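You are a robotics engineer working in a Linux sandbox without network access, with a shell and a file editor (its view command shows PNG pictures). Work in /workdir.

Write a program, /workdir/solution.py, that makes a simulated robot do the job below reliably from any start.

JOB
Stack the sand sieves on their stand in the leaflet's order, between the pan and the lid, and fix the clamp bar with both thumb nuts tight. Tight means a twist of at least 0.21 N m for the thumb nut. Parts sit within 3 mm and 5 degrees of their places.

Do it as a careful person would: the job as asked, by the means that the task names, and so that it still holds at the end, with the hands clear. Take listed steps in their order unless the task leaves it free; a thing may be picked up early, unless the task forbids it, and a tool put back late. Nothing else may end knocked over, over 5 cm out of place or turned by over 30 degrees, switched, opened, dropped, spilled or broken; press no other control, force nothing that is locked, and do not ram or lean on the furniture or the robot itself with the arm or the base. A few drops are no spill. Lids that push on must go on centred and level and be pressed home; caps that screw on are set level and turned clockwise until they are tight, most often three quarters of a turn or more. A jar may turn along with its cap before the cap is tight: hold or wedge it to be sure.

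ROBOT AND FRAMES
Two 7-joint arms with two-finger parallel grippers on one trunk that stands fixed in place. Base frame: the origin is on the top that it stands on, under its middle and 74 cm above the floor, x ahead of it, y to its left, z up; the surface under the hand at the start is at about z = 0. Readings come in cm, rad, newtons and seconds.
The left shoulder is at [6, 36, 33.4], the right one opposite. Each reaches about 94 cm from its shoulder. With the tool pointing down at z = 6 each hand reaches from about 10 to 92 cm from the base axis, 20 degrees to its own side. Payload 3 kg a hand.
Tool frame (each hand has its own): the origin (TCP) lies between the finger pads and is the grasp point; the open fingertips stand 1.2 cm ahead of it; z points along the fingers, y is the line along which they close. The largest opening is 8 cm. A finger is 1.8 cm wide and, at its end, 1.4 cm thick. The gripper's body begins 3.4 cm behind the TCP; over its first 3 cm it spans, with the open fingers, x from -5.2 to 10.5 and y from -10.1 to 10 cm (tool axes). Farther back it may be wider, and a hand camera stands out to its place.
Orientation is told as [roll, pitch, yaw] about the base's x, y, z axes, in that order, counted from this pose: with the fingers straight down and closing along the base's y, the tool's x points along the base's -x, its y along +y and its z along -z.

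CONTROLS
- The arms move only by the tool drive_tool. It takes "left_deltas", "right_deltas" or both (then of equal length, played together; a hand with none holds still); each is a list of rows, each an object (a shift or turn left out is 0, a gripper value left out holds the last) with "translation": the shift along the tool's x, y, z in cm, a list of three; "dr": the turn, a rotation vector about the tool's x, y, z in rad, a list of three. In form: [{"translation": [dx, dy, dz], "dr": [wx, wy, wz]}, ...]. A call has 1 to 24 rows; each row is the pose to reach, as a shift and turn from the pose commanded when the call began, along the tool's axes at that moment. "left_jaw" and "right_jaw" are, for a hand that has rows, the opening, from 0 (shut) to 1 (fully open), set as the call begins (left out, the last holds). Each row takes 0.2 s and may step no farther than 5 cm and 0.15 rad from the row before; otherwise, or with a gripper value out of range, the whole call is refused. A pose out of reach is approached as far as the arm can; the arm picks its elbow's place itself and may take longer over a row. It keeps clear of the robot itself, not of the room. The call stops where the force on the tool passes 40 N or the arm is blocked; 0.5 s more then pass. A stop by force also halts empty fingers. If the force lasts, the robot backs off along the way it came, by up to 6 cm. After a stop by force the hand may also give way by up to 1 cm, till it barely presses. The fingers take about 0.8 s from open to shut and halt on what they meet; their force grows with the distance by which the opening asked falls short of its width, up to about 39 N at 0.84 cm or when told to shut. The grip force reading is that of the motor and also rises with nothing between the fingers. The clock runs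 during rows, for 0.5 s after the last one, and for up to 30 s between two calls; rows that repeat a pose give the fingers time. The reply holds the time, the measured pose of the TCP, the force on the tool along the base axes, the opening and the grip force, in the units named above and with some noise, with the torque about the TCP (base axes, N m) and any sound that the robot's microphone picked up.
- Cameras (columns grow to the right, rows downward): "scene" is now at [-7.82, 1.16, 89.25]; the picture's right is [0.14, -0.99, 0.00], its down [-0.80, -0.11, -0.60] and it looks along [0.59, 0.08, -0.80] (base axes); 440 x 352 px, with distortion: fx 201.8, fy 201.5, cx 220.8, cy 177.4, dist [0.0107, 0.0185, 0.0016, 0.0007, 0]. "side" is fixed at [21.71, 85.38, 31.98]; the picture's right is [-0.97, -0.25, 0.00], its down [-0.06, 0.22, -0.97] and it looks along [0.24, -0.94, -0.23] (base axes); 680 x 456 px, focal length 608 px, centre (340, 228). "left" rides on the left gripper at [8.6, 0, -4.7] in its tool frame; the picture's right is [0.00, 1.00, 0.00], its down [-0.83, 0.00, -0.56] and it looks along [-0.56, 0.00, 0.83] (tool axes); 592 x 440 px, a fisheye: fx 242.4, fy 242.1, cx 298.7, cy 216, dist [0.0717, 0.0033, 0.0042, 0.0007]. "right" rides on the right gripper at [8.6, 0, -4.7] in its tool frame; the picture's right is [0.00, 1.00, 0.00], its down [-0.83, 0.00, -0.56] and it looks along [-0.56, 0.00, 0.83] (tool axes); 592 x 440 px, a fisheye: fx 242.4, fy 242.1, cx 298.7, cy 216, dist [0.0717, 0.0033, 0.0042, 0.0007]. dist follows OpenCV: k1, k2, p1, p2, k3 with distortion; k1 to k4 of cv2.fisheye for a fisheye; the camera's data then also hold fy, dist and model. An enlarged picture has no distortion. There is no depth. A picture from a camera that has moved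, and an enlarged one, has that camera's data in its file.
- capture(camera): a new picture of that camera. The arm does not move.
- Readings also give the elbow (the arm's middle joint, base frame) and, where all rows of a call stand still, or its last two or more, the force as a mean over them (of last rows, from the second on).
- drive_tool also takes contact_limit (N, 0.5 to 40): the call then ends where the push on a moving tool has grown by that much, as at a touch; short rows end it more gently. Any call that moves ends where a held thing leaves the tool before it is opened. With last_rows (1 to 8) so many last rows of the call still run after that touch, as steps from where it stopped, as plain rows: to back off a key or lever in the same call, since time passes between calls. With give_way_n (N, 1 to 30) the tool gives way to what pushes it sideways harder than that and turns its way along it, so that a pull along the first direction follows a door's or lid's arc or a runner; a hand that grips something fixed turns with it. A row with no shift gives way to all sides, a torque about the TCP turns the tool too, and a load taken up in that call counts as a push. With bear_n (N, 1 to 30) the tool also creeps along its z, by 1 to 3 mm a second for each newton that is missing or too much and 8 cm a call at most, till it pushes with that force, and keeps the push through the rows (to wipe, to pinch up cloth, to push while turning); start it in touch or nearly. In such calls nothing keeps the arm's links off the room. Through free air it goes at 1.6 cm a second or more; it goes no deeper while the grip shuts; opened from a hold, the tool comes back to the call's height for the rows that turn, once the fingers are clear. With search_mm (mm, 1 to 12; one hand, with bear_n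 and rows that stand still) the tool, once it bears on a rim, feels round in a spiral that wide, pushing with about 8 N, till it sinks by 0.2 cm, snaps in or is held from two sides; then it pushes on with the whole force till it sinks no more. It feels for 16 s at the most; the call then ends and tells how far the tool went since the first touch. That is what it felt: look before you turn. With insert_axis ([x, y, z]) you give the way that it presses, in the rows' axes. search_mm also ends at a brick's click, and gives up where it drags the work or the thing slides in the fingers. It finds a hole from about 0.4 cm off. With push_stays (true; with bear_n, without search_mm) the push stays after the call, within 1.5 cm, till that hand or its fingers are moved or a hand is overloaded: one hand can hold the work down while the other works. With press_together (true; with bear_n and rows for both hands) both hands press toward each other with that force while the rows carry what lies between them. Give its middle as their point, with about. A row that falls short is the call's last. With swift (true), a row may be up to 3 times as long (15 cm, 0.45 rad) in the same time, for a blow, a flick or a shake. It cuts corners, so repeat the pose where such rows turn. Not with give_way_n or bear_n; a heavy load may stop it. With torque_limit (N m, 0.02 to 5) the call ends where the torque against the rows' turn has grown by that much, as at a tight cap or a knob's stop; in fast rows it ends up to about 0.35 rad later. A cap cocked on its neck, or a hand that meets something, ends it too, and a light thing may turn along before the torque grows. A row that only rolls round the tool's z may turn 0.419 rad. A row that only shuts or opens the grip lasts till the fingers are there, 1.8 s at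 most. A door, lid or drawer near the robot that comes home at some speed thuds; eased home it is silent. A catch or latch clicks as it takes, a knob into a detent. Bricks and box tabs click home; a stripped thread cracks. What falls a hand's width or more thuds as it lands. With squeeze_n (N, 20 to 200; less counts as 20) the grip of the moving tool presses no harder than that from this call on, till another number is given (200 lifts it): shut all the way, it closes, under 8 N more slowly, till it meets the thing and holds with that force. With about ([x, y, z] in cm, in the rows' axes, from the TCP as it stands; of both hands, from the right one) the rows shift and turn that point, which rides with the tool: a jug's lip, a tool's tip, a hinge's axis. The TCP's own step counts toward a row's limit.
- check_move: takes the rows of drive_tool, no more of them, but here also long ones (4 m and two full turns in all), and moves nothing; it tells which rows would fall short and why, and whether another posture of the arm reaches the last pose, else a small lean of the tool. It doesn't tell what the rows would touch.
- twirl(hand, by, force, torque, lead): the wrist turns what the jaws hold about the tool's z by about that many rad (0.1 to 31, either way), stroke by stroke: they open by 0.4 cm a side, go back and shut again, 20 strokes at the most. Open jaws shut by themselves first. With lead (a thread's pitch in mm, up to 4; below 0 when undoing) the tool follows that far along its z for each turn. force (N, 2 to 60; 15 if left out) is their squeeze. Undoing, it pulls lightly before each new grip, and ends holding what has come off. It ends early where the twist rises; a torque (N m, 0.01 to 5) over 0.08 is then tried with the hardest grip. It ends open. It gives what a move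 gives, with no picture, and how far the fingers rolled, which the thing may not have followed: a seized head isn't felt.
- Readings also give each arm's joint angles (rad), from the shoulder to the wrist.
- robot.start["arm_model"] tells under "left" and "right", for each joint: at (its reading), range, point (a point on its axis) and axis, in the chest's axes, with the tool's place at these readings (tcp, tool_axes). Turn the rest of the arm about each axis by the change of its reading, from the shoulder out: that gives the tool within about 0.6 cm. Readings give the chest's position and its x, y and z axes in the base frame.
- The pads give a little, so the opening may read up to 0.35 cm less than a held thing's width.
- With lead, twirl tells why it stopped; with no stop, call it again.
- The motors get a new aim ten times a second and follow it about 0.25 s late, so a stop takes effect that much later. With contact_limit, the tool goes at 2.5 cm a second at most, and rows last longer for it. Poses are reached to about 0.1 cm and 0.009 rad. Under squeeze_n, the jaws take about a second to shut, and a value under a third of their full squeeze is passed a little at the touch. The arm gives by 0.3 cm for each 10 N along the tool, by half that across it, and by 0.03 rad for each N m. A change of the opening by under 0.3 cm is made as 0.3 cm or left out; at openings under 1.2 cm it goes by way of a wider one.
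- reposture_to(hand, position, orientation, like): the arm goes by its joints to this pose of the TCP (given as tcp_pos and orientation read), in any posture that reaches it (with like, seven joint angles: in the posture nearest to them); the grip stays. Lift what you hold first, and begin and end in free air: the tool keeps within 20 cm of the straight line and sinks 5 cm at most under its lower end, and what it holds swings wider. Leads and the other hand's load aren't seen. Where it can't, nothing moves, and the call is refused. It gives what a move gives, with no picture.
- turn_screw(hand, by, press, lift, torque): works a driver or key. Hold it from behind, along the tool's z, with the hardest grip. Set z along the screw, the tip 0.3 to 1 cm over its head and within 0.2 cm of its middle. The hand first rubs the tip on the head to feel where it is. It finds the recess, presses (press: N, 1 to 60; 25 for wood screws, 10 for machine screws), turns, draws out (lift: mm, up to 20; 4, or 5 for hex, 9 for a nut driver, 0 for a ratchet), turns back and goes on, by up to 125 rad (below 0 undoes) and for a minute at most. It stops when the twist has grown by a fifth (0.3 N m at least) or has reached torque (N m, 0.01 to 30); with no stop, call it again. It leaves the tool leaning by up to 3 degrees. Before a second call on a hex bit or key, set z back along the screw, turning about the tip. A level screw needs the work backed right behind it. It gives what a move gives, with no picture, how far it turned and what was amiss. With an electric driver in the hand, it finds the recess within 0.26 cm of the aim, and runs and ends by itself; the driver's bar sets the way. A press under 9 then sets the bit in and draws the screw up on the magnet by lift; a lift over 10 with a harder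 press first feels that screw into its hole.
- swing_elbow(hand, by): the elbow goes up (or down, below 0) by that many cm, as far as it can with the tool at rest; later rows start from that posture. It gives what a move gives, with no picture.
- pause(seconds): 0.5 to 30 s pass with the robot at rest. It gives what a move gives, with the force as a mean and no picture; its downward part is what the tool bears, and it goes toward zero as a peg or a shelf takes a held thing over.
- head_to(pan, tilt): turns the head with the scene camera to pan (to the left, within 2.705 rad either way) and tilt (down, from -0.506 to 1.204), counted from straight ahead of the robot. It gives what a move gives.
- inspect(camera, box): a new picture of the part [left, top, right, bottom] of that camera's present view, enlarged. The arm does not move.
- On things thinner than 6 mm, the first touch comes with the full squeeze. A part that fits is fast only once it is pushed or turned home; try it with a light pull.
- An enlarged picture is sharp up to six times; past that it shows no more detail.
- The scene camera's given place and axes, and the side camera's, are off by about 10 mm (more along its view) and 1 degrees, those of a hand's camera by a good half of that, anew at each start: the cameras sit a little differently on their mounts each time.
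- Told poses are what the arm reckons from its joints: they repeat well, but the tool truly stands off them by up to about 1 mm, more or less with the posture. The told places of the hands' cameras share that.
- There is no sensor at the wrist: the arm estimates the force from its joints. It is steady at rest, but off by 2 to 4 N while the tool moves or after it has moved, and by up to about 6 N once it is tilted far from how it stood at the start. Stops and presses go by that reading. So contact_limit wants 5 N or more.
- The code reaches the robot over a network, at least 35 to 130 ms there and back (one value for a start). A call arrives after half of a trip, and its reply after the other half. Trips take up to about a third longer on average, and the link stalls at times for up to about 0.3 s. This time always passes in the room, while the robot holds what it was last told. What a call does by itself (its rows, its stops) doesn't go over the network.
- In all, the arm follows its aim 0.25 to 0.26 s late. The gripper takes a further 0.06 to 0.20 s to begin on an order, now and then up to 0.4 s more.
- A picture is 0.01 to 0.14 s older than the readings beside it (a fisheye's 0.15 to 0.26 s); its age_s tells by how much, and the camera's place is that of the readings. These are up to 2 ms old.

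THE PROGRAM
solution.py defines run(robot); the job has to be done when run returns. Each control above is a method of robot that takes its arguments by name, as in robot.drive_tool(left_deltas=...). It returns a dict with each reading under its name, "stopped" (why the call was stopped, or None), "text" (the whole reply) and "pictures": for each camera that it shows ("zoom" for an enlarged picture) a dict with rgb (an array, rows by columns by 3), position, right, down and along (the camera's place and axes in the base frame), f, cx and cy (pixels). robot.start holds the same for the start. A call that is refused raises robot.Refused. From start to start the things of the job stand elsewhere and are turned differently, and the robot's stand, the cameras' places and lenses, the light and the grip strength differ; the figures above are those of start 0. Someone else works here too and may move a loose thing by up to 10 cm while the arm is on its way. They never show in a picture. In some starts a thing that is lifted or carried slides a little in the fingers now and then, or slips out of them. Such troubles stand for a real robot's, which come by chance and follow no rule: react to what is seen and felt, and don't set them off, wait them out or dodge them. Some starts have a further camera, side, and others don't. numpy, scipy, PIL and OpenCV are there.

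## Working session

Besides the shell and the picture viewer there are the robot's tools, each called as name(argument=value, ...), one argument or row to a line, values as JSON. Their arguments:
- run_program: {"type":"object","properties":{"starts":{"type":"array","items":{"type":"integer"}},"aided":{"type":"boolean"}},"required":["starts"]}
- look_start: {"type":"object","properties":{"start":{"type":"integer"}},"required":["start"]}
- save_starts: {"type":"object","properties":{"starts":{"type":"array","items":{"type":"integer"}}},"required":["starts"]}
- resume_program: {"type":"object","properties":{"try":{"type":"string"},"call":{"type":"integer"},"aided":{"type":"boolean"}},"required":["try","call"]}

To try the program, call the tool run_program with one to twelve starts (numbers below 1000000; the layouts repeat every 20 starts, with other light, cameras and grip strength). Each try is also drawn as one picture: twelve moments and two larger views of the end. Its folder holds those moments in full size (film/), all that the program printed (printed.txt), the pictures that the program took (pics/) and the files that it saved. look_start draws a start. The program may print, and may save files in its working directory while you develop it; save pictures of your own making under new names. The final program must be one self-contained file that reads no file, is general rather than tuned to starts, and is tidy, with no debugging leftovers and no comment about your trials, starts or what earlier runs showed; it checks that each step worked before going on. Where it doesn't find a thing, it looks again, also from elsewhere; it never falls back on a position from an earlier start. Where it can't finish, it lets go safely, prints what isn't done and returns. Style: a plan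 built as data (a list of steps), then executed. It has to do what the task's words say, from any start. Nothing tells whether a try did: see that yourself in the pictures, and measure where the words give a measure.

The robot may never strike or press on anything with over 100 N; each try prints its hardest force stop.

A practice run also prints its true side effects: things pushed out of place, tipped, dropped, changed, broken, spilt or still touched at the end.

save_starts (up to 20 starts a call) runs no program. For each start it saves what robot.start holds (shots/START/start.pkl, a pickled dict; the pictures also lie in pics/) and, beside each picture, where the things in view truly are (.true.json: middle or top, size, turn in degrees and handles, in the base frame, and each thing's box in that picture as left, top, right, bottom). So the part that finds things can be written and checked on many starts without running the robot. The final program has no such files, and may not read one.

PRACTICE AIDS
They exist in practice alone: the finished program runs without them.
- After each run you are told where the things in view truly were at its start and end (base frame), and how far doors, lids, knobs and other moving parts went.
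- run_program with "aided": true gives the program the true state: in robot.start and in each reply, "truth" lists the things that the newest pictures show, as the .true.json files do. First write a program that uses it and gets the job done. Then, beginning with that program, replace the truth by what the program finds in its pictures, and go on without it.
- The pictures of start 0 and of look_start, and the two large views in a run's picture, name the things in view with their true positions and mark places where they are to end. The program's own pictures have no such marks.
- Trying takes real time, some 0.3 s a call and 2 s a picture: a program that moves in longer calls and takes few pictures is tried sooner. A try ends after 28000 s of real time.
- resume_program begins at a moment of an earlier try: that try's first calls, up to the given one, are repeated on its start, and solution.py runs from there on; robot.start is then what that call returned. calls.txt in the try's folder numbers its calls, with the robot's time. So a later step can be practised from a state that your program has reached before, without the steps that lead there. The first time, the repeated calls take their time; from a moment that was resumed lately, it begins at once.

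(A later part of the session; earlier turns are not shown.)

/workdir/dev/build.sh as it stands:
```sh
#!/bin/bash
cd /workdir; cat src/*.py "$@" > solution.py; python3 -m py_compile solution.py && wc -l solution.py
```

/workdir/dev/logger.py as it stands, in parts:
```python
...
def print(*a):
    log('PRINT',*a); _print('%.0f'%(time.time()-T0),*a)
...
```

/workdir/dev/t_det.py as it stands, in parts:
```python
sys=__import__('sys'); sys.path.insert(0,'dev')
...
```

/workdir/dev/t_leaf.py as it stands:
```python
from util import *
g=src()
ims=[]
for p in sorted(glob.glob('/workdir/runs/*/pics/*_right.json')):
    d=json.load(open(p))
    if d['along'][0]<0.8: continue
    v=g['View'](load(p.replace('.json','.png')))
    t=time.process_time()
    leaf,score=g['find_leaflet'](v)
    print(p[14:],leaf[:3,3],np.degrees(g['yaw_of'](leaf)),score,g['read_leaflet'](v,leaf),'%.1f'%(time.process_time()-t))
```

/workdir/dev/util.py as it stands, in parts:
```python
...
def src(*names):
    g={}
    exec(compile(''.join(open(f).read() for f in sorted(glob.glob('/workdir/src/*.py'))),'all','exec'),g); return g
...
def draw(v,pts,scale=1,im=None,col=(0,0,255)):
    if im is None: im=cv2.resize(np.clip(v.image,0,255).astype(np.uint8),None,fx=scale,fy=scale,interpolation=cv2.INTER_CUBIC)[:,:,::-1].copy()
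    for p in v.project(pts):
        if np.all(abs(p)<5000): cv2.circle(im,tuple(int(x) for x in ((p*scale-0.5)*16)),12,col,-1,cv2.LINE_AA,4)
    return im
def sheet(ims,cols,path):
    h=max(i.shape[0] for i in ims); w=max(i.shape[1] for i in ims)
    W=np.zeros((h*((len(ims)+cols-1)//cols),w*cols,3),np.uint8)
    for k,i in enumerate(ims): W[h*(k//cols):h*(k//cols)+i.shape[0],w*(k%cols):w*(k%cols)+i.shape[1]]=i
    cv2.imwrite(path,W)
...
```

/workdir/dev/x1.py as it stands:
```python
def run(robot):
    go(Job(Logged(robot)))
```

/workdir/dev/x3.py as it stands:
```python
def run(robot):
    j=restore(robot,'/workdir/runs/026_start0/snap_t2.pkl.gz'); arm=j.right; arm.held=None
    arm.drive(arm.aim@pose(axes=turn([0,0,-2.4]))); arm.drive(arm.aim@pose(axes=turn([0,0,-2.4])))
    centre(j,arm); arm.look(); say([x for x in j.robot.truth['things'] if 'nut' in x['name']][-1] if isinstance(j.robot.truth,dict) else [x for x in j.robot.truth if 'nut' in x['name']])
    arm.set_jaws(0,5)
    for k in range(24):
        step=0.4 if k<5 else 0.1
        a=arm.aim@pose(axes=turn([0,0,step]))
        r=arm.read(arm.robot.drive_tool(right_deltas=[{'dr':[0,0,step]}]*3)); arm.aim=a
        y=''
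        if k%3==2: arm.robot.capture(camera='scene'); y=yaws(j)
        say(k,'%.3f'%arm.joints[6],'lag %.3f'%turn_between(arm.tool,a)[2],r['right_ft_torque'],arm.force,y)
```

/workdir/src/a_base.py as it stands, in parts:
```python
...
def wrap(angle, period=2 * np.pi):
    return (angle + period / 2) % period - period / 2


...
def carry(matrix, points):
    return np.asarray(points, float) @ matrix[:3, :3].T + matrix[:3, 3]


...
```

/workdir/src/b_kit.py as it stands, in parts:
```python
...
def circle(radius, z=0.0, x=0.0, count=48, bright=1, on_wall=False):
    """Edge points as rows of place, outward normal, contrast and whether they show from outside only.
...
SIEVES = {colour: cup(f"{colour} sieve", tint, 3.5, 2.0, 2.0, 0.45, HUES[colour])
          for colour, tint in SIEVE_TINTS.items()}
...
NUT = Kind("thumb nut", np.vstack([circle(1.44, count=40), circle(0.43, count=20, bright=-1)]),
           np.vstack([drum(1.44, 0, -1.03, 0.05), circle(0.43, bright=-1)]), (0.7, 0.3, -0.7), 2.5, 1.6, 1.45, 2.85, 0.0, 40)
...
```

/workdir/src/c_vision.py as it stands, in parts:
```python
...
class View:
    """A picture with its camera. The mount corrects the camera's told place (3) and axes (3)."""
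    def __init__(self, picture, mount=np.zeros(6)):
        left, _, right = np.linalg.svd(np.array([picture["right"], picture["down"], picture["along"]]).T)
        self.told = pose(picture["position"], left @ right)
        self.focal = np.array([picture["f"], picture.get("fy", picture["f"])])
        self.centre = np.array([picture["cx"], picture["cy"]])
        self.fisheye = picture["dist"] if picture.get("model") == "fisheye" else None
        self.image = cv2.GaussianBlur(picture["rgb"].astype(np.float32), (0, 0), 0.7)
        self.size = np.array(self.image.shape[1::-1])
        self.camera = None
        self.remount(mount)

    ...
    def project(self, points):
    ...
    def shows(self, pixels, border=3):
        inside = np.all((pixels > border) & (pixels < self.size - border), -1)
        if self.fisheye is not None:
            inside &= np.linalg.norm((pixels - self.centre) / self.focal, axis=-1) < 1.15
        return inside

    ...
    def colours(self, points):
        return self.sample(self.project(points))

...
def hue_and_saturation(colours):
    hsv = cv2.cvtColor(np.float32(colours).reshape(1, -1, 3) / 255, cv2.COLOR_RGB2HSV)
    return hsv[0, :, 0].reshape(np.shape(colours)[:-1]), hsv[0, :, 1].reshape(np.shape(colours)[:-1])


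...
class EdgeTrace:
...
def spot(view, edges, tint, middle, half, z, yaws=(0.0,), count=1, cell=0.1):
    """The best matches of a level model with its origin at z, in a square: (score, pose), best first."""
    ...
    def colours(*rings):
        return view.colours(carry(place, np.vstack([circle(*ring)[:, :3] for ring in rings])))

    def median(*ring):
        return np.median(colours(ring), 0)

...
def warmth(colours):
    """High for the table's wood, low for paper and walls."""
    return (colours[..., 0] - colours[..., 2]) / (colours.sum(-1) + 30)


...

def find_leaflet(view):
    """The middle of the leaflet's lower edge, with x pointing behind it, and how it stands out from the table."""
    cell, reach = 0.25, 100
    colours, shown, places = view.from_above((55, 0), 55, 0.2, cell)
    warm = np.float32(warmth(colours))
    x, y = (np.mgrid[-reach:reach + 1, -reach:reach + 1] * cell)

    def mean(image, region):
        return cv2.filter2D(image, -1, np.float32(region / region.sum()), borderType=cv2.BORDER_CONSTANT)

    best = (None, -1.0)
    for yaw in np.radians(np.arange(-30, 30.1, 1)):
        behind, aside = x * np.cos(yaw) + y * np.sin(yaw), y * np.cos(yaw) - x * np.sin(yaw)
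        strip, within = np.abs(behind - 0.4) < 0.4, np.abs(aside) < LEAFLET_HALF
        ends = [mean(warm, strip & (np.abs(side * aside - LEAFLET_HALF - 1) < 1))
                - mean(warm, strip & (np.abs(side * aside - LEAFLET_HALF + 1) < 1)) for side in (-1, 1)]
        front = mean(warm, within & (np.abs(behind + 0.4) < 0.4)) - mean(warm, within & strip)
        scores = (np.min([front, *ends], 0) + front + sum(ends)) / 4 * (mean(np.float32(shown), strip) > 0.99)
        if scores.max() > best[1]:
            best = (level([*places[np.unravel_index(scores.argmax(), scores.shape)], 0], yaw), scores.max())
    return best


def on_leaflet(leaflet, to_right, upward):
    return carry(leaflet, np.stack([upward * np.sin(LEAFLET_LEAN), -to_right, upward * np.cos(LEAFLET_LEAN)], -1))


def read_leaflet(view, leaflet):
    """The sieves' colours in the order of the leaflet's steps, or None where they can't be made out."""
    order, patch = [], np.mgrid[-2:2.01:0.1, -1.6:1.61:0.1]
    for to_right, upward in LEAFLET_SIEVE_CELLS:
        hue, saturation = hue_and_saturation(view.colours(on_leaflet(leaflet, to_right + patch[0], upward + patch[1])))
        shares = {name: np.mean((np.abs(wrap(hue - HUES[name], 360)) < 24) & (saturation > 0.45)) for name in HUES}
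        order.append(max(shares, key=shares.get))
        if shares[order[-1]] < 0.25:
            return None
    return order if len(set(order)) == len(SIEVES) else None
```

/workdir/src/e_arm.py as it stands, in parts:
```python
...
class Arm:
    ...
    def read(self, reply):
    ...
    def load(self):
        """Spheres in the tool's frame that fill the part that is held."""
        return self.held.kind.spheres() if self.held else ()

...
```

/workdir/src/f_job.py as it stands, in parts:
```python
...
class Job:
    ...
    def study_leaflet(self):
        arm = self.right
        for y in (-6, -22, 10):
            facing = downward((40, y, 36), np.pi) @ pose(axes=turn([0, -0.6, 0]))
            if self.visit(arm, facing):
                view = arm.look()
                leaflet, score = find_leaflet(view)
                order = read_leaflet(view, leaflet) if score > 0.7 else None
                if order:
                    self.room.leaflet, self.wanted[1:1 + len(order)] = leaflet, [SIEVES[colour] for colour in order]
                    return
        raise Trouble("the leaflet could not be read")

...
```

View /workdir/view/leaf.png

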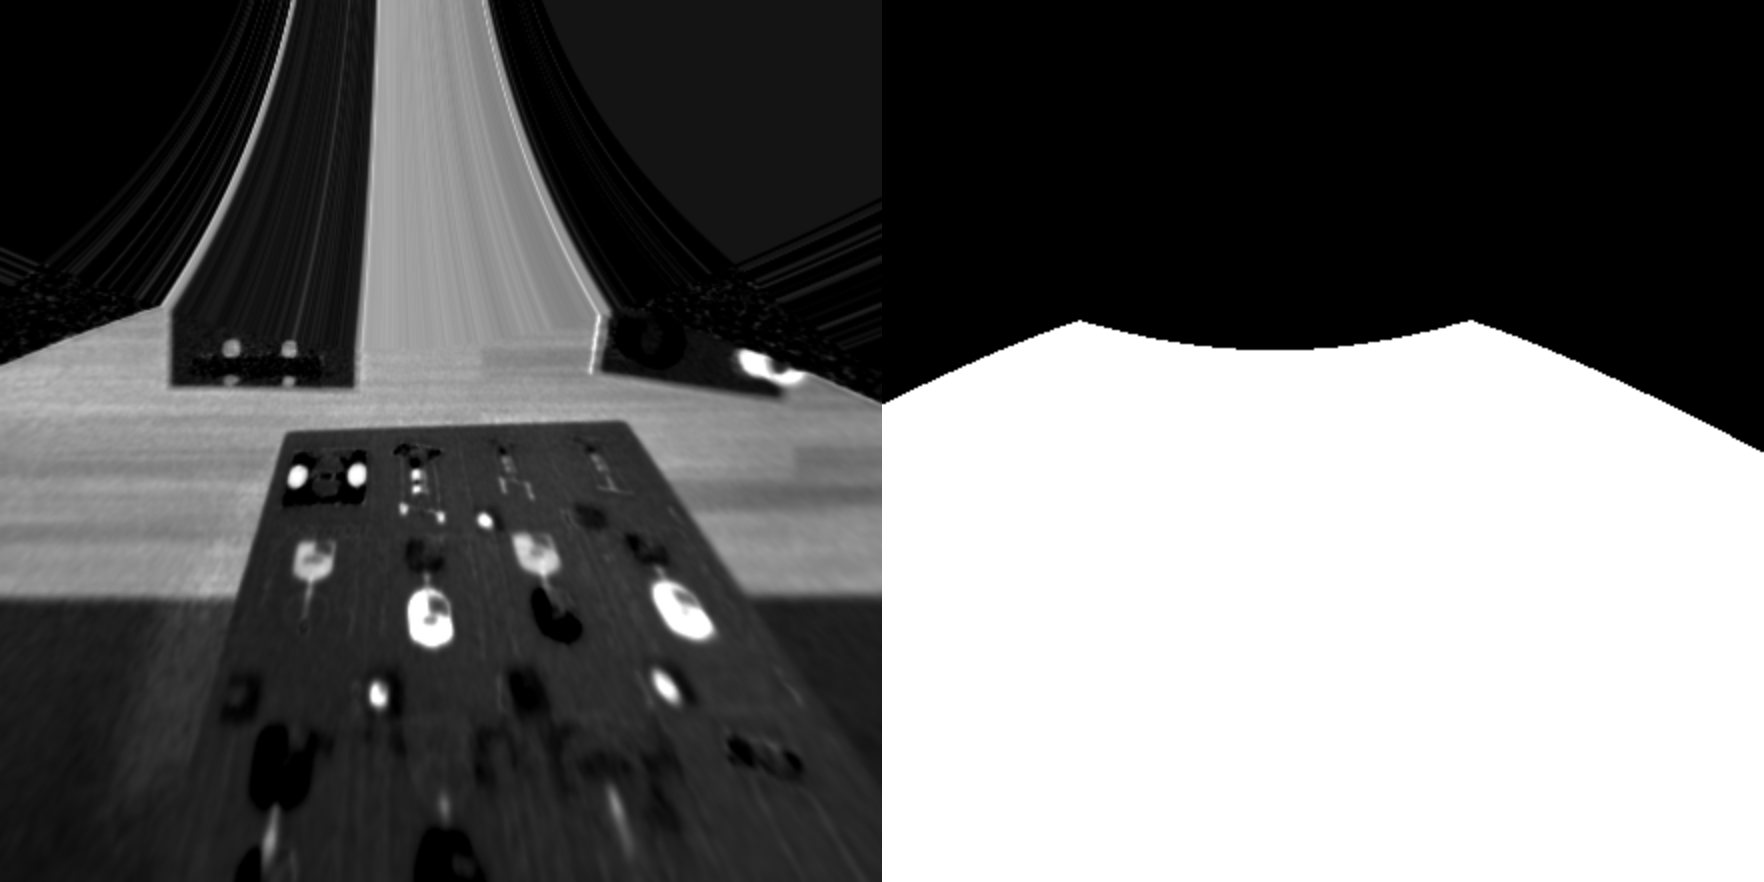

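```bash
cd /workdir && python3 - <<'EOF'
p='src/c_vision.py'; s=open(p).read()
s=s.replace("    warm = np.float32(warmth(colours))\n","""    paper, wood = np.percentile(warmth(colours)[shown], [25, 90])
    warm = np.float32(np.clip((warmth(colours) - paper) / (wood - paper), 0, 1))
""")
s=s.replace("scores = (np.min([front, *ends], 0) + front + sum(ends)) / 4 *","scores = (3 * np.min([front, *ends], 0) + front + sum(ends)) / 6 *")
open(p,'w').write(s)
EOF
cd dev && python3 t_leaf.py; for s in 0 2 3; do python3 -c "
import json;print([ (t['centre'],t['yaw']) for t in json.load(open('/workdir/shots/$s/pics/000_scene.true.json'))['things'] if 'leaflet' in t['name']])"; done
```

```text
003_start0/pics/013_right.json [53.25 -6.    0.  ] 0.0 0.70455414 ['blue', 'green', 'yellow', 'purple', 'red'] 2.6
010_start0/pics/060_right.json [53.5 -6.   0. ] 0.0 0.6893008 ['blue', 'green', 'yellow', 'purple', 'red'] 2.5
012_start0/pics/008_right.json [53.5 -6.   0. ] 0.0 0.6848326 ['blue', 'green', 'yellow', 'purple', 'red'] 2.6
029_start2/pics/008_right.json [52.5  -2.25  0.  ] 1.0 0.6977145 ['blue', 'green', 'yellow', 'purple', 'red'] 2.7
029_start3/pics/008_right.json [53.25  1.75  0.  ] 2.0 0.638891 ['blue', 'green', 'yellow', 'purple', 'red'] 2.6
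029_start3/pics/016_right.json [53.25  1.75  0.  ] 2.0 0.63581383 ['blue', 'green', 'yellow', 'purple', 'red'] 2.6
029_start3/pics/023_right.json [53.25  1.75  0.  ] 2.0 0.636256 ['blue', 'green', 'yellow', 'purple', 'red'] 2.6
029_start3/pics/030_right.json [53.25  1.75  0.  ] 2.0 0.6470113 ['blue', 'green', 'yellow', 'purple', 'red'] 2.6
029_start3/pics/038_right.json [53.25  1.75  0.  ] 2.0 0.6504787 ['blue', 'green', 'yellow', 'purple', 'red'] 2.6
[([62.6, -6.5, 13.3], -90.0)]
[([61.7, -1.4, 13.3], -89.0)]
[([62.3, 1.5, 13.3], -88.0)]
```

```bash
cd /workdir && sed -i 's/order = read_leaflet(view, leaflet) if score > 0.7 else None/order = read_leaflet(view, leaflet) if score > 0.3 else None/' src/f_job.py && dev/build.sh dev/logger.py dev/x1.py
```

```text
1553 solution.py
```

run_program(
  starts=[3,7,9,13],
)

```text
start 3: the program ran to its end; ended at 1146 s after 566 calls; force stops 0; side effects: none; picture: runs/030_start3/film.png
truly, at the start (base frame, cm): sieve stand middle [34.0, 2.2, 9.6], turned -92.0 degrees; sieve pan middle [28.6, -16.3, 2.1], turned 134.0 degrees; blue sieve middle [41.0, 23.3, 2.2], turned -99.0 degrees; green sieve middle [30.4, 39.6, 2.2], turned -99.0 degrees; yellow sieve middle [43.3, 38.1, 2.2], turned -99.0 degrees; purple sieve middle [28.3, 25.8, 2.2], turned -99.0 degrees; red sieve middle [36.3, 31.6, 2.2], turned -99.0 degrees; sieve lid middle [30.1, -28.4, 2.3], turned -91.0 degrees; clamp bar middle [44.2, -22.6, 2.3], turned -91.0 degrees; thumb nut middle [37.5, -18.0, 1.7], turned -91.0 degrees; thumb nut middle [35.6, -28.6, 1.7], turned -3.0 degrees; sieve leaflet middle [62.3, 1.5, 13.3], turned -88.0 degrees; sieve board middle [36.3, 31.6, 0.5], turned -99.0 degrees; clamp board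 middle [36.2, -22.5, 1.0], turned -91.0 degrees
truly, at the end (base frame, cm): sieve stand middle [33.8, 2.1, 9.6], turned -94.0 degrees; sieve pan middle [33.9, 2.1, 3.3], turned -12.0 degrees; blue sieve middle [33.8, 2.1, 5.2], turned -93.0 degrees; green sieve middle [33.9, 2.1, 7.2], turned -94.0 degrees; yellow sieve middle [33.8, 2.1, 9.1], turned -94.0 degrees; purple sieve middle [33.8, 2.1, 11.1], turned -94.0 degrees; red sieve middle [33.9, 2.0, 13.1], turned 86.0 degrees; sieve lid middle [33.9, 2.0, 15.2], turned 107.0 degrees; clamp bar middle [33.7, 2.0, 17.3], turned -94.0 degrees; thumb nut middle [33.4, -3.9, 18.8], turned -95.0 degrees; thumb nut middle [34.3, 8.0, 18.8], turned -158.0 degrees
1801 done 555

start 7: the program ran to its end; ended at 120 s after 66 calls; force stops 0; side effects: none; picture: runs/030_start7/film.png
truly, at the start (base frame, cm): sieve stand middle [27.0, 10.2, 9.6], turned -76.0 degrees; sieve pan middle [31.4, -12.0, 2.1], turned -97.0 degrees; blue sieve middle [38.4, 29.9, 2.2], turned -99.0 degrees; green sieve middle [27.8, 46.2, 2.2], turned -99.0 degrees; yellow sieve middle [40.7, 44.7, 2.2], turned -99.0 degrees; purple sieve middle [25.7, 32.3, 2.2], turned -99.0 degrees; red sieve middle [33.6, 38.2, 2.2], turned -99.0 degrees; sieve lid middle [30.0, -23.9, 2.3], turned -97.0 degrees; clamp bar middle [42.6, -20.5, 2.3], turned -103.0 degrees; thumb nut middle [38.5, -14.3, 1.7], turned -97.0 degrees; thumb nut middle [37.4, -23.3, 1.7], turned -97.0 degrees; sieve leaflet middle [63.0, 9.5, 13.3], turned -90.0 degrees; sieve board middle [33.6, 38.2, 0.5], turned -99.0 degrees; clamp board middle [36.7, -18.7, 1.0], turned -97.0 degrees
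truly, at the end (base frame, cm): sieve stand middle [27.0, 10.2, 9.6], turned -76.0 degrees; sieve pan middle [31.4, -12.0, 2.1], turned -97.0 degrees; blue sieve middle [38.4, 29.9, 2.2], turned -99.0 degrees; green sieve middle [27.8, 46.2, 2.2], turned -99.0 degrees; yellow sieve middle [40.7, 44.7, 2.2], turned -99.0 degrees; purple sieve middle [25.7, 32.3, 2.2], turned -99.0 degrees; red sieve middle [33.6, 38.2, 2.2], turned -99.0 degrees; sieve lid middle [30.0, -23.9, 2.3], turned -97.0 degrees; clamp bar middle [42.6, -20.5, 2.3], turned -103.0 degrees; thumb nut middle [38.5, -14.3, 1.7], turned -97.0 degrees; thumb nut middle [37.4, -23.3, 1.7], turned -97.0 degrees
29 Trouble in 'read the leaflet': the leaflet could not be read
58 Trouble in 'read the leaflet': the leaflet could not be read
85 Trouble in 'read the leaflet': the leaflet could not be read
113 Trouble in 'read the leaflet': the leaflet could not be read
142 Trouble in 'read the leaflet': the leaflet could not be read
146 Not done from 1 read the leaflet

start 9: the program ran to its end; ended at 113 s after 61 calls; force stops 0; side effects: none; picture: runs/030_start9/film.png
truly, at the start (base frame, cm): sieve stand middle [37.8, -9.7, 9.6], turned -87.0 degrees; sieve pan middle [26.5, -35.7, 2.1], turned -64.0 degrees; blue sieve middle [41.6, 11.1, 2.2], turned -91.0 degrees; green sieve middle [30.5, 26.7, 2.2], turned 88.0 degrees; yellow sieve middle [42.0, 28.0, 2.2], turned 107.0 degrees; purple sieve middle [28.7, 11.9, 2.2], turned -91.0 degrees; red sieve middle [35.8, 18.7, 2.2], turned -91.0 degrees; sieve lid middle [31.8, -46.5, 2.3], turned -64.0 degrees; clamp bar middle [43.8, -35.3, 2.1], turned 89.0 degrees; thumb nut middle [33.7, -33.8, 1.7], turned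 -64.0 degrees; thumb nut middle [36.8, -40.6, 1.7], turned 158.0 degrees; sieve leaflet middle [62.1, -17.2, 13.3], turned -91.0 degrees; clamp board middle [34.5, -38.5, 1.0], turned -64.0 degrees; sieve board middle [35.8, 18.7, 0.5], turned -91.0 degrees
truly, at the end (base frame, cm): sieve stand middle [37.8, -9.7, 9.6], turned -87.0 degrees; sieve pan middle [26.5, -35.7, 2.1], turned -64.0 degrees; blue sieve middle [41.6, 11.1, 2.2], turned -91.0 degrees; green sieve middle [30.5, 26.7, 2.2], turned 88.0 degrees; yellow sieve middle [42.0, 28.0, 2.2], turned 107.0 degrees; purple sieve middle [28.7, 11.9, 2.2], turned -91.0 degrees; red sieve middle [35.8, 18.7, 2.2], turned -91.0 degrees; sieve lid middle [31.8, -46.5, 2.3], turned -64.0 degrees; clamp bar middle [43.8, -35.3, 2.1], turned 89.0 degrees; thumb nut middle [33.7, -33.8, 1.7], turned -64.0 degrees; thumb nut middle [36.8, -40.6, 1.7], turned 158.0 degrees
34 Trouble in 'read the leaflet': the leaflet could not be read
59 Trouble in 'read the leaflet': the leaflet could not be read
84 Trouble in 'read the leaflet': the leaflet could not be read
108 Trouble in 'read the leaflet': the leaflet could not be read
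133 Trouble in 'read the leaflet': the leaflet could not be read
138 Not done from 1 read the leaflet

start 13: the program ran to its end; ended at 111 s after 59 calls; force stops 0; side effects: none; picture: runs/030_start13/film.png
truly, at the start (base frame, cm): sieve stand middle [25.0, -7.3, 9.6], turned -91.0 degrees; sieve pan middle [25.0, -23.8, 2.1], turned -6.0 degrees; blue sieve middle [35.7, 15.7, 2.2], turned -99.0 degrees; green sieve middle [25.2, 32.1, 2.2], turned -99.0 degrees; yellow sieve middle [38.1, 30.6, 2.2], turned -99.0 degrees; purple sieve middle [22.9, 18.3, 2.2], turned -99.0 degrees; red sieve middle [31.0, 24.1, 2.2], turned -99.0 degrees; sieve lid middle [22.7, -35.8, 2.3], turned -93.0 degrees; clamp bar middle [38.6, -29.1, 2.3], turned 103.0 degrees; thumb nut middle [31.4, -25.1, 1.7], turned -39.0 degrees; thumb nut middle [30.1, -34.7, 1.7], turned -93.0 degrees; sieve leaflet middle [56.5, -9.6, 13.3], turned -91.0 degrees; clamp board middle [29.0, -30.1, 1.0], turned -93.0 degrees; sieve board middle [31.0, 24.1, 0.5], turned -99.0 degrees
truly, at the end (base frame, cm): sieve stand middle [25.0, -7.3, 9.6], turned -91.0 degrees; sieve pan middle [25.0, -23.8, 2.1], turned -6.0 degrees; blue sieve middle [35.7, 15.7, 2.2], turned -99.0 degrees; green sieve middle [25.2, 32.1, 2.2], turned -99.0 degrees; yellow sieve middle [38.1, 30.6, 2.2], turned -99.0 degrees; purple sieve middle [22.9, 18.3, 2.2], turned -99.0 degrees; red sieve middle [31.0, 24.1, 2.2], turned -99.0 degrees; sieve lid middle [22.7, -35.8, 2.3], turned -93.0 degrees; clamp bar middle [38.6, -29.1, 2.3], turned 103.0 degrees; thumb nut middle [31.4, -25.1, 1.7], turned -39.0 degrees; thumb nut middle [30.1, -34.7, 1.7], turned -93.0 degrees
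30 Trouble in 'read the leaflet': the leaflet could not be read
56 Trouble in 'read the leaflet': the leaflet could not be read
80 Trouble in 'read the leaflet': the leaflet could not be read
105 Trouble in 'read the leaflet': the leaflet could not be read
129 Trouble in 'read the leaflet': the leaflet could not be read
134 Not done from 1 read the leaflet
```

```bash
cd /workdir/dev && cat > t_leaf.py <<'EOF'
from util import *
g=src()
ims=[]
for run in sorted(glob.glob('/workdir/runs/'+sys.argv[1])):
  seen=[]
  for p in sorted(glob.glob(run+'/pics/*_right.json')):
    d=json.load(open(p))
    if d['along'][0]<0.8 or round(d['position'][1]) in seen: continue
    seen.append(round(d['position'][1]))
    v=g['View'](load(p.replace('.json','.png')))
    leaf,score=g['find_leaflet'](v)
    print(p[14:],leaf[:3,3],np.degrees(g['yaw_of'](leaf)),score,g['read_leaflet'](v,leaf))
    patch=np.mgrid[-2:2.01:0.1,-1.6:1.61:0.1]
    pts=np.vstack([g['on_leaflet'](leaf,a+patch[0][::40,::32],b+patch[1][::40,::32]).reshape(-1,3) for a,b in g['LEAFLET_SIEVE_CELLS']]+[g['on_leaflet'](leaf,np.linspace(-21,21,30),np.zeros(30))])
    ims.append(draw(v,pts,1))
sheet(ims,3,'/workdir/view/leaf.png')
EOF
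python3 t_leaf.py '030*'
```

```text
030_start13/pics/008_right.json [47.  -8.5  0. ] -1.0 0.674751 None
030_start13/pics/012_right.json [47.   -8.25  0.  ] -1.0 0.5969918 None
030_start13/pics/016_right.json [47.25 -8.75  0.  ] 0.0 0.5235049 None
030_start3/pics/011_right.json [53.25  1.75  0.  ] 2.0 0.6271881 ['blue', 'green', 'yellow', 'purple', 'red']
030_start7/pics/008_right.json [53.5   9.75  0.  ] 0.0 0.5256994 None
030_start7/pics/012_right.json [53.75 10.    0.  ] 0.0 0.37774602 None
030_start7/pics/016_right.json [53.75  9.    0.  ] 0.0 0.52324736 None
030_start9/pics/011_right.json [ 53.5 -17.5   0. ] -1.0 0.45925817 None
030_start9/pics/015_right.json [ 53.5  -16.75   0.  ] -1.0 0.42013457 None
030_start9/pics/019_right.json [ 53.5 -18.    0. ] -1.0 0.4566401 None
```

View /workdir/view/leaf.png

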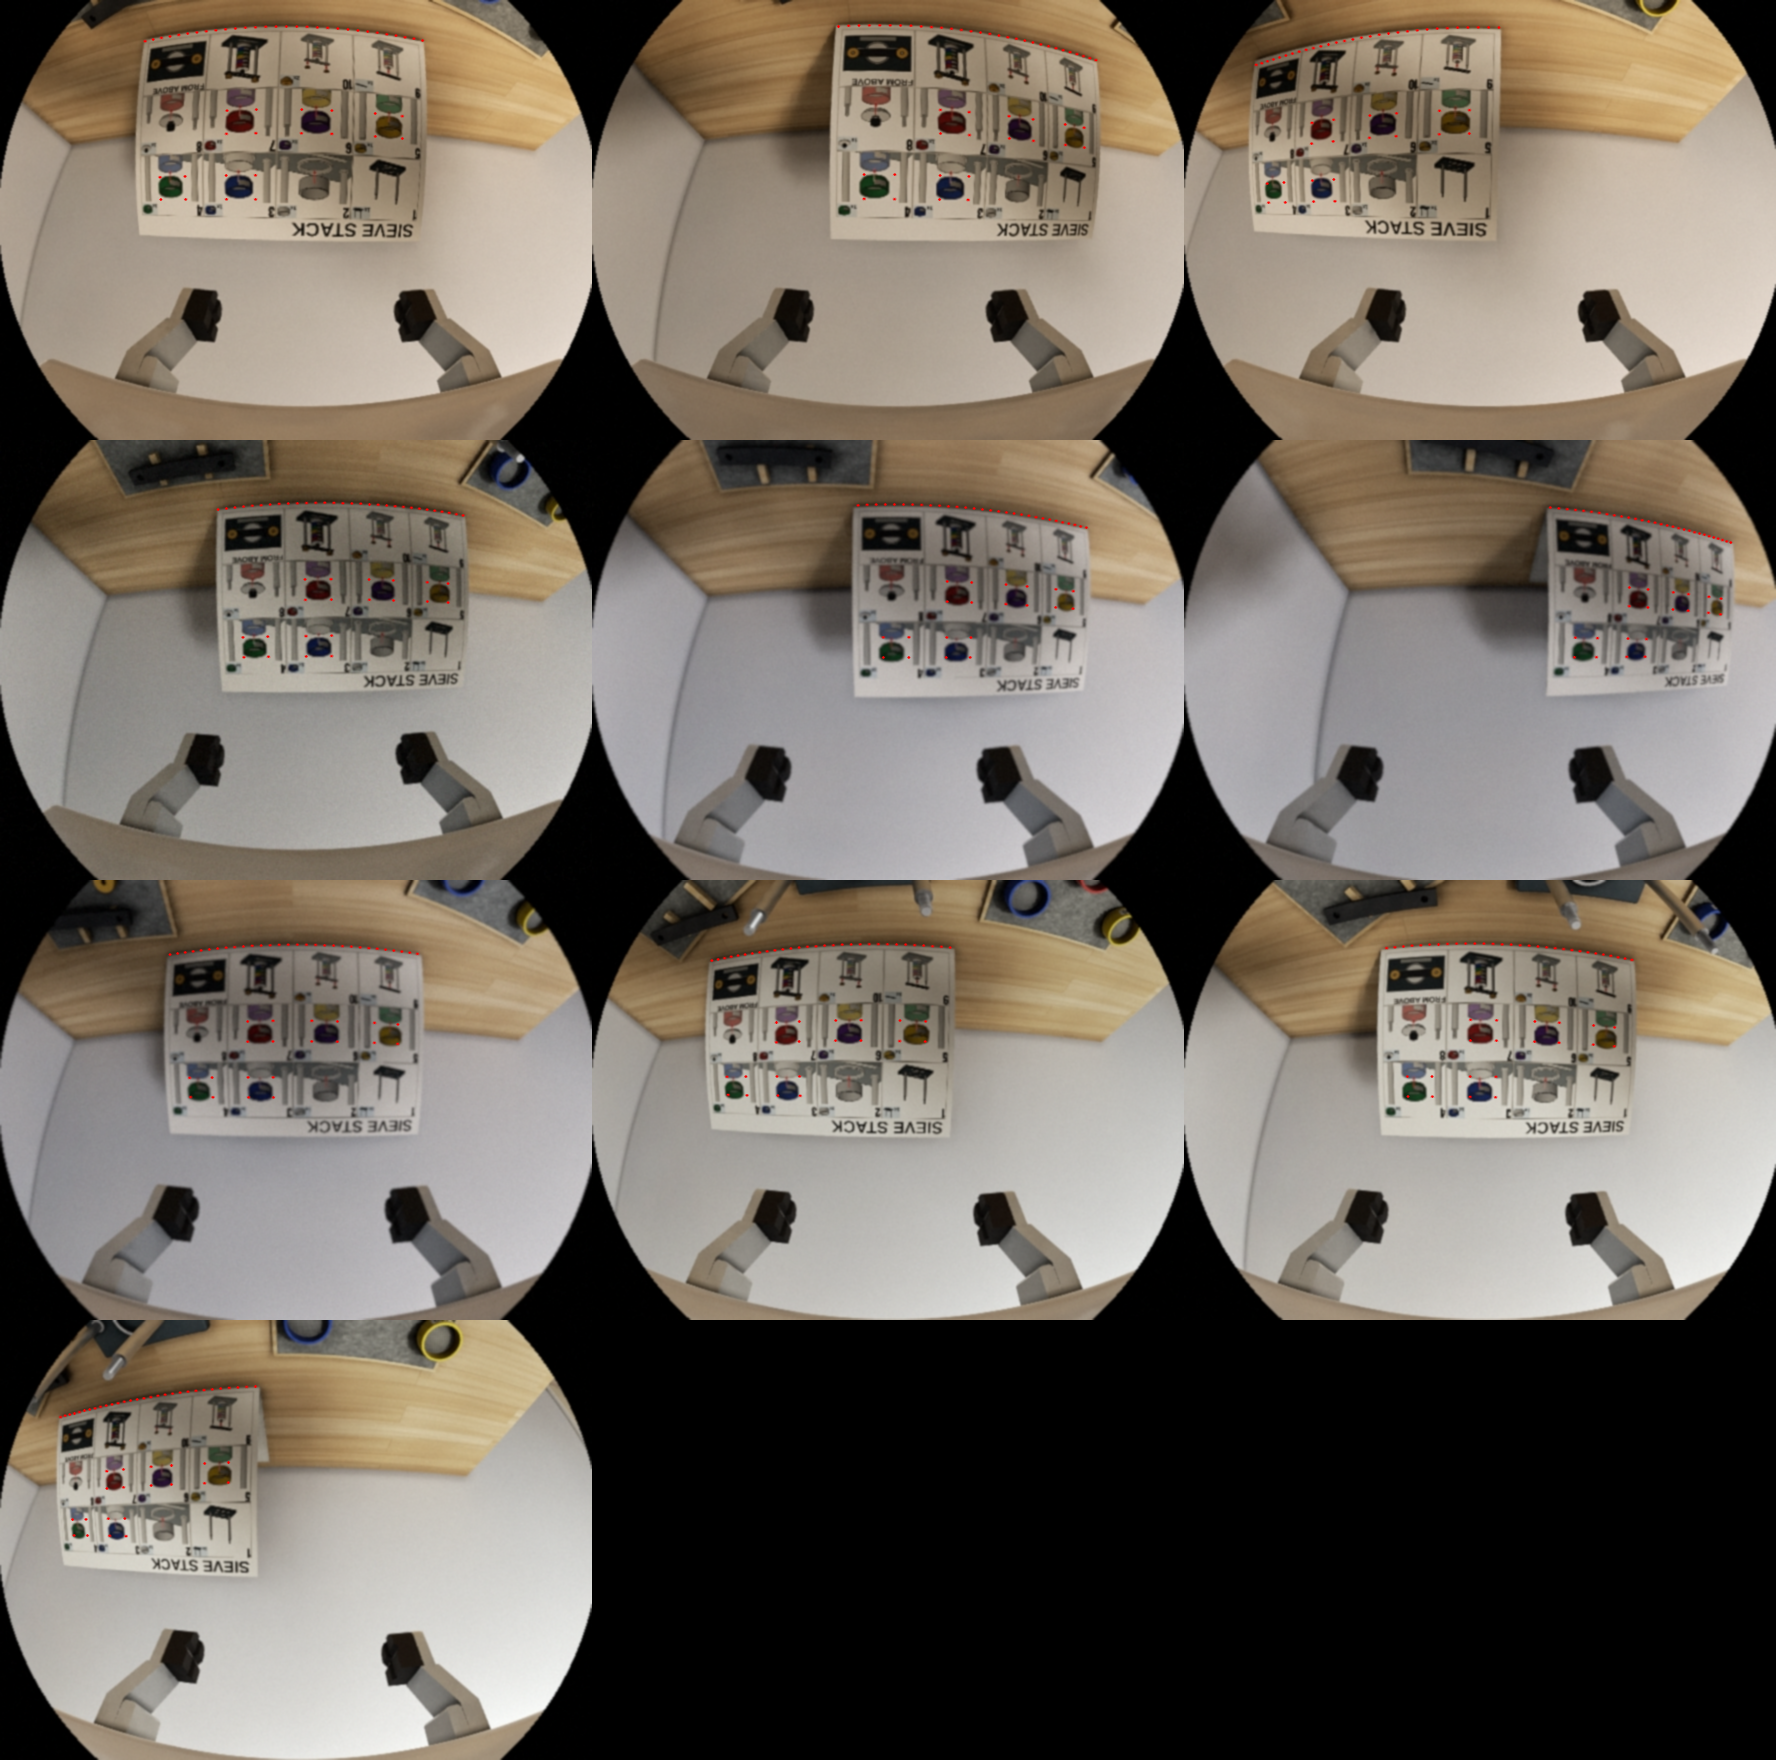

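```bash
cd /workdir/dev && cat > /tmp/t.py <<'EOF'
import sys; sys.path.insert(0,'/workdir/dev')
from util import *
g=src()
for p in ['030_start13/pics/008_right.png','030_start7/pics/008_right.png','030_start9/pics/011_right.png','030_start3/pics/011_right.png','029_start2/pics/008_right.png','012_start0/pics/008_right.png']:
    v=g['View'](load('/workdir/runs/'+p))
    leaf,score=g['find_leaflet'](v)
    grid=np.mgrid[-20:20:0.5,1:29:0.5]
    c=v.colours(g['on_leaflet'](leaf,*grid)).reshape(-1,3)
    white=np.median(c[c.sum(1)>np.median(c.sum(1))],0)
    print(p,white,white/white.mean())
    patch=np.mgrid[-1.5:1.5:0.1,-1.2:1.21:0.1]
    for wb in (np.ones(3),white/white.mean()):
        out=[]
        for a,b in g['LEAFLET_SIEVE_CELLS']:
            h,s=g['hue_and_saturation'](v.colours(g['on_leaflet'](leaf,a+patch[0],b+patch[1]))/wb)
            z=np.mean(s**2*np.exp(1j*np.radians(h)))
            out.append('%4.0f/%.2f'%(np.degrees(np.angle(z))%360,np.median(s)))
        print('   ',out)
EOF
python3 /tmp/t.py; cat t_det.py | head -50
```

```text
030_start13/pics/008_right.png [171.46 154.84 132.4 ] [1.12 1.01 0.87]
    [' 230/0.35', ' 106/0.46', '  38/0.85', ' 312/0.56', '   8/0.82']
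    [' 229/0.50', ' 127/0.37', '  43/0.81', ' 286/0.55', '   6/0.77']
030_start7/pics/008_right.png [155.21 149.16 143.52] [1.04 1.   0.96]
    [' 233/0.14', ' 111/0.14', '  42/0.59', ' 282/0.31', '   5/0.45']
    [' 232/0.19', ' 124/0.10', '  44/0.55', ' 275/0.32', '   3/0.41']
030_start9/pics/011_right.png [168.45 163.39 151.61] [1.05 1.01 0.94]
    [' 231/0.17', ' 107/0.21', '  40/0.69', ' 290/0.32', '   6/0.58']
    [' 230/0.22', ' 123/0.15', '  41/0.65', ' 279/0.33', '   4/0.53']
030_start3/pics/011_right.png [141.61 135.43 123.09] [1.06 1.02 0.92]
    [' 229/0.45', ' 123/0.35', '  40/0.82', ' 286/0.51', '   5/0.73']
    [' 230/0.52', ' 133/0.33', '  42/0.80', ' 275/0.53', '   3/0.69']
029_start2/pics/008_right.png [175.6  163.35 155.86] [1.06 0.99 0.94]
    [' 230/0.53', ' 129/0.44', '  39/0.81', ' 284/0.54', '   3/0.73']
    [' 229/0.58', ' 137/0.47', '  43/0.78', ' 275/0.56', '   2/0.69']
012_start0/pics/008_right.png [148.52 144.91 137.57] [1.03 1.01 0.96]
    [' 228/0.33', ' 127/0.32', '  42/0.83', ' 280/0.49', '   4/0.65']
    [' 228/0.38', ' 133/0.30', '  43/0.82', ' 275/0.52', '   3/0.62']
sys=__import__('sys'); sys.path.insert(0,'dev')
from util import *
globals().update(src())
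for s in (0,9,17):
    T=json.load(open(f'shots/{s}/pics/000_scene.true.json'))['things']
    def tr(n): return [t for t in T if t['name']==n]
    for arm in ('left','right'):
        F=sorted(glob.glob(f'runs/008_start{s}/pics/*_{arm}.png'))[1:]
        m=np.load(f'dev/mount_{s}{arm[0].upper()}.npy') if (s,arm)!=(9,'left') else np.zeros(6)
        for f in F[:5:2]:
            v=View(load(f),m); t=time.time(); out=[]
            for k,n in ([(k,k.name) for k in SIEVES.values()] if arm=='left' else [(PAN,'sieve pan'),(LID,'sieve lid'),(BAR,'clamp bar'),(NUT,'thumb nut')]):
                r=find_parts(v,k,(35,25 if arm=='left' else -25),25,len(tr(n)))
                for a,p in r:
                    e=min((p[:2,3]-x['centre'][:2] for x in tr(n)),key=np.linalg.norm)
                    lab=''
                    if arm=='left':
                        h,ok=label_heading(v,p); lab=f" L{np.degrees(wrap(h-np.radians(tr(n)[0]['yaw']+90),np.pi)):.0f}{'' if ok else '?'}"
                    out.append(f"{n[:6] if arm=='left' else k.name} {a:.2f} {np.linalg.norm(e):.2f} z{p[2,3]:.2f}{lab}")
                if len(r)<len(tr(n)): out.append(n+' MISSING')
            p,a=find_stand(v,(32,0),20); x=tr('sieve stand')[0]
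            out.append(f"stand {a:.2f} {np.linalg.norm(p[:2,3]-x['centre'][:2]):.2f} {np.degrees(wrap(yaw_of(p)-np.radians(x['yaw']))):.1f}")
            p,a=find_leaflet(v); x=tr('sieve leaflet')[0]
            out.append(f"leaf {a:.2f} {carry(p,[9.65,0,0])[:2]-x['centre'][:2]} {read_leaflet(v,p)}")
            print(s,arm,' | '.join(out),'%.1fs'%(time.time()-t))
```

```bash
cd /workdir/dev && ls ../shots && cat > t_hue.py <<'EOF'
from util import *
globals().update(src())
import collections
H=collections.defaultdict(list)
for d in sorted(glob.glob('/workdir/shots/*')):
    T=json.load(open(d+'/pics/000_scene.true.json'))['things']
    for cam in ('left','right'):
        v=View(load(d+f'/pics/000_{cam}.png'))
        for k in [*SIEVES.values(),NUT]:
            for t in T:
                if t['name']!=k.name: continue
                c=np.array(t['centre']); px=v.project(c)
                if not v.shows(px,20): continue
                m=spot(v,k.edges,k.tint,c[:2],2,k.lying_top)[0]
                if m[0]<0.2: continue
                rings=[(0.95,-0.3)] if k is NUT else [(2.57,-0.3),(2.42,-0.9),(2.75,-0.9)]
                h,s=hue_and_saturation(v.colours(carry(m[1],np.vstack([circle(*r)[:,:3] for r in rings]))))
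                ok=(s>0.3)&(np.abs(wrap(h-k.hue,360))<40)
                H[k.name].append((np.median(wrap(h[ok]-k.hue,360)) if ok.any() else 99,ok.mean(),np.median(s)))
for n,a in H.items():
    a=np.array(a); print(n,len(a),'dhue',np.percentile(a[:,0],[0,5,50,95,100]),'share',np.percentile(a[:,1],[0,5,50]),'sat',np.percentile(a[:,2],[0,5,50]))
EOF
python3 t_hue.py
```

```text
0
1
10
11
12
13
14
15
16
17
18
19
2
3
4
5
6
7
8
9
blue sieve 21 dhue [1.72 2.45 3.97 6.16 6.32] share [0.69 0.81 0.94] sat [0.44 0.45 0.58]
thumb nut 11 dhue [-2.26 -2.19 -0.7  -0.04  0.04] share [1. 1. 1.] sat [0.68 0.69 0.74]
yellow sieve 13 dhue [-6.86 -4.85  0.43  2.88  2.91] share [0.85 0.86 1.  ] sat [0.4  0.4  0.54]
red sieve 3 dhue [0.9  1.02 2.13 6.11 6.56] share [0.99 0.99 1.  ] sat [0.55 0.56 0.63]
```

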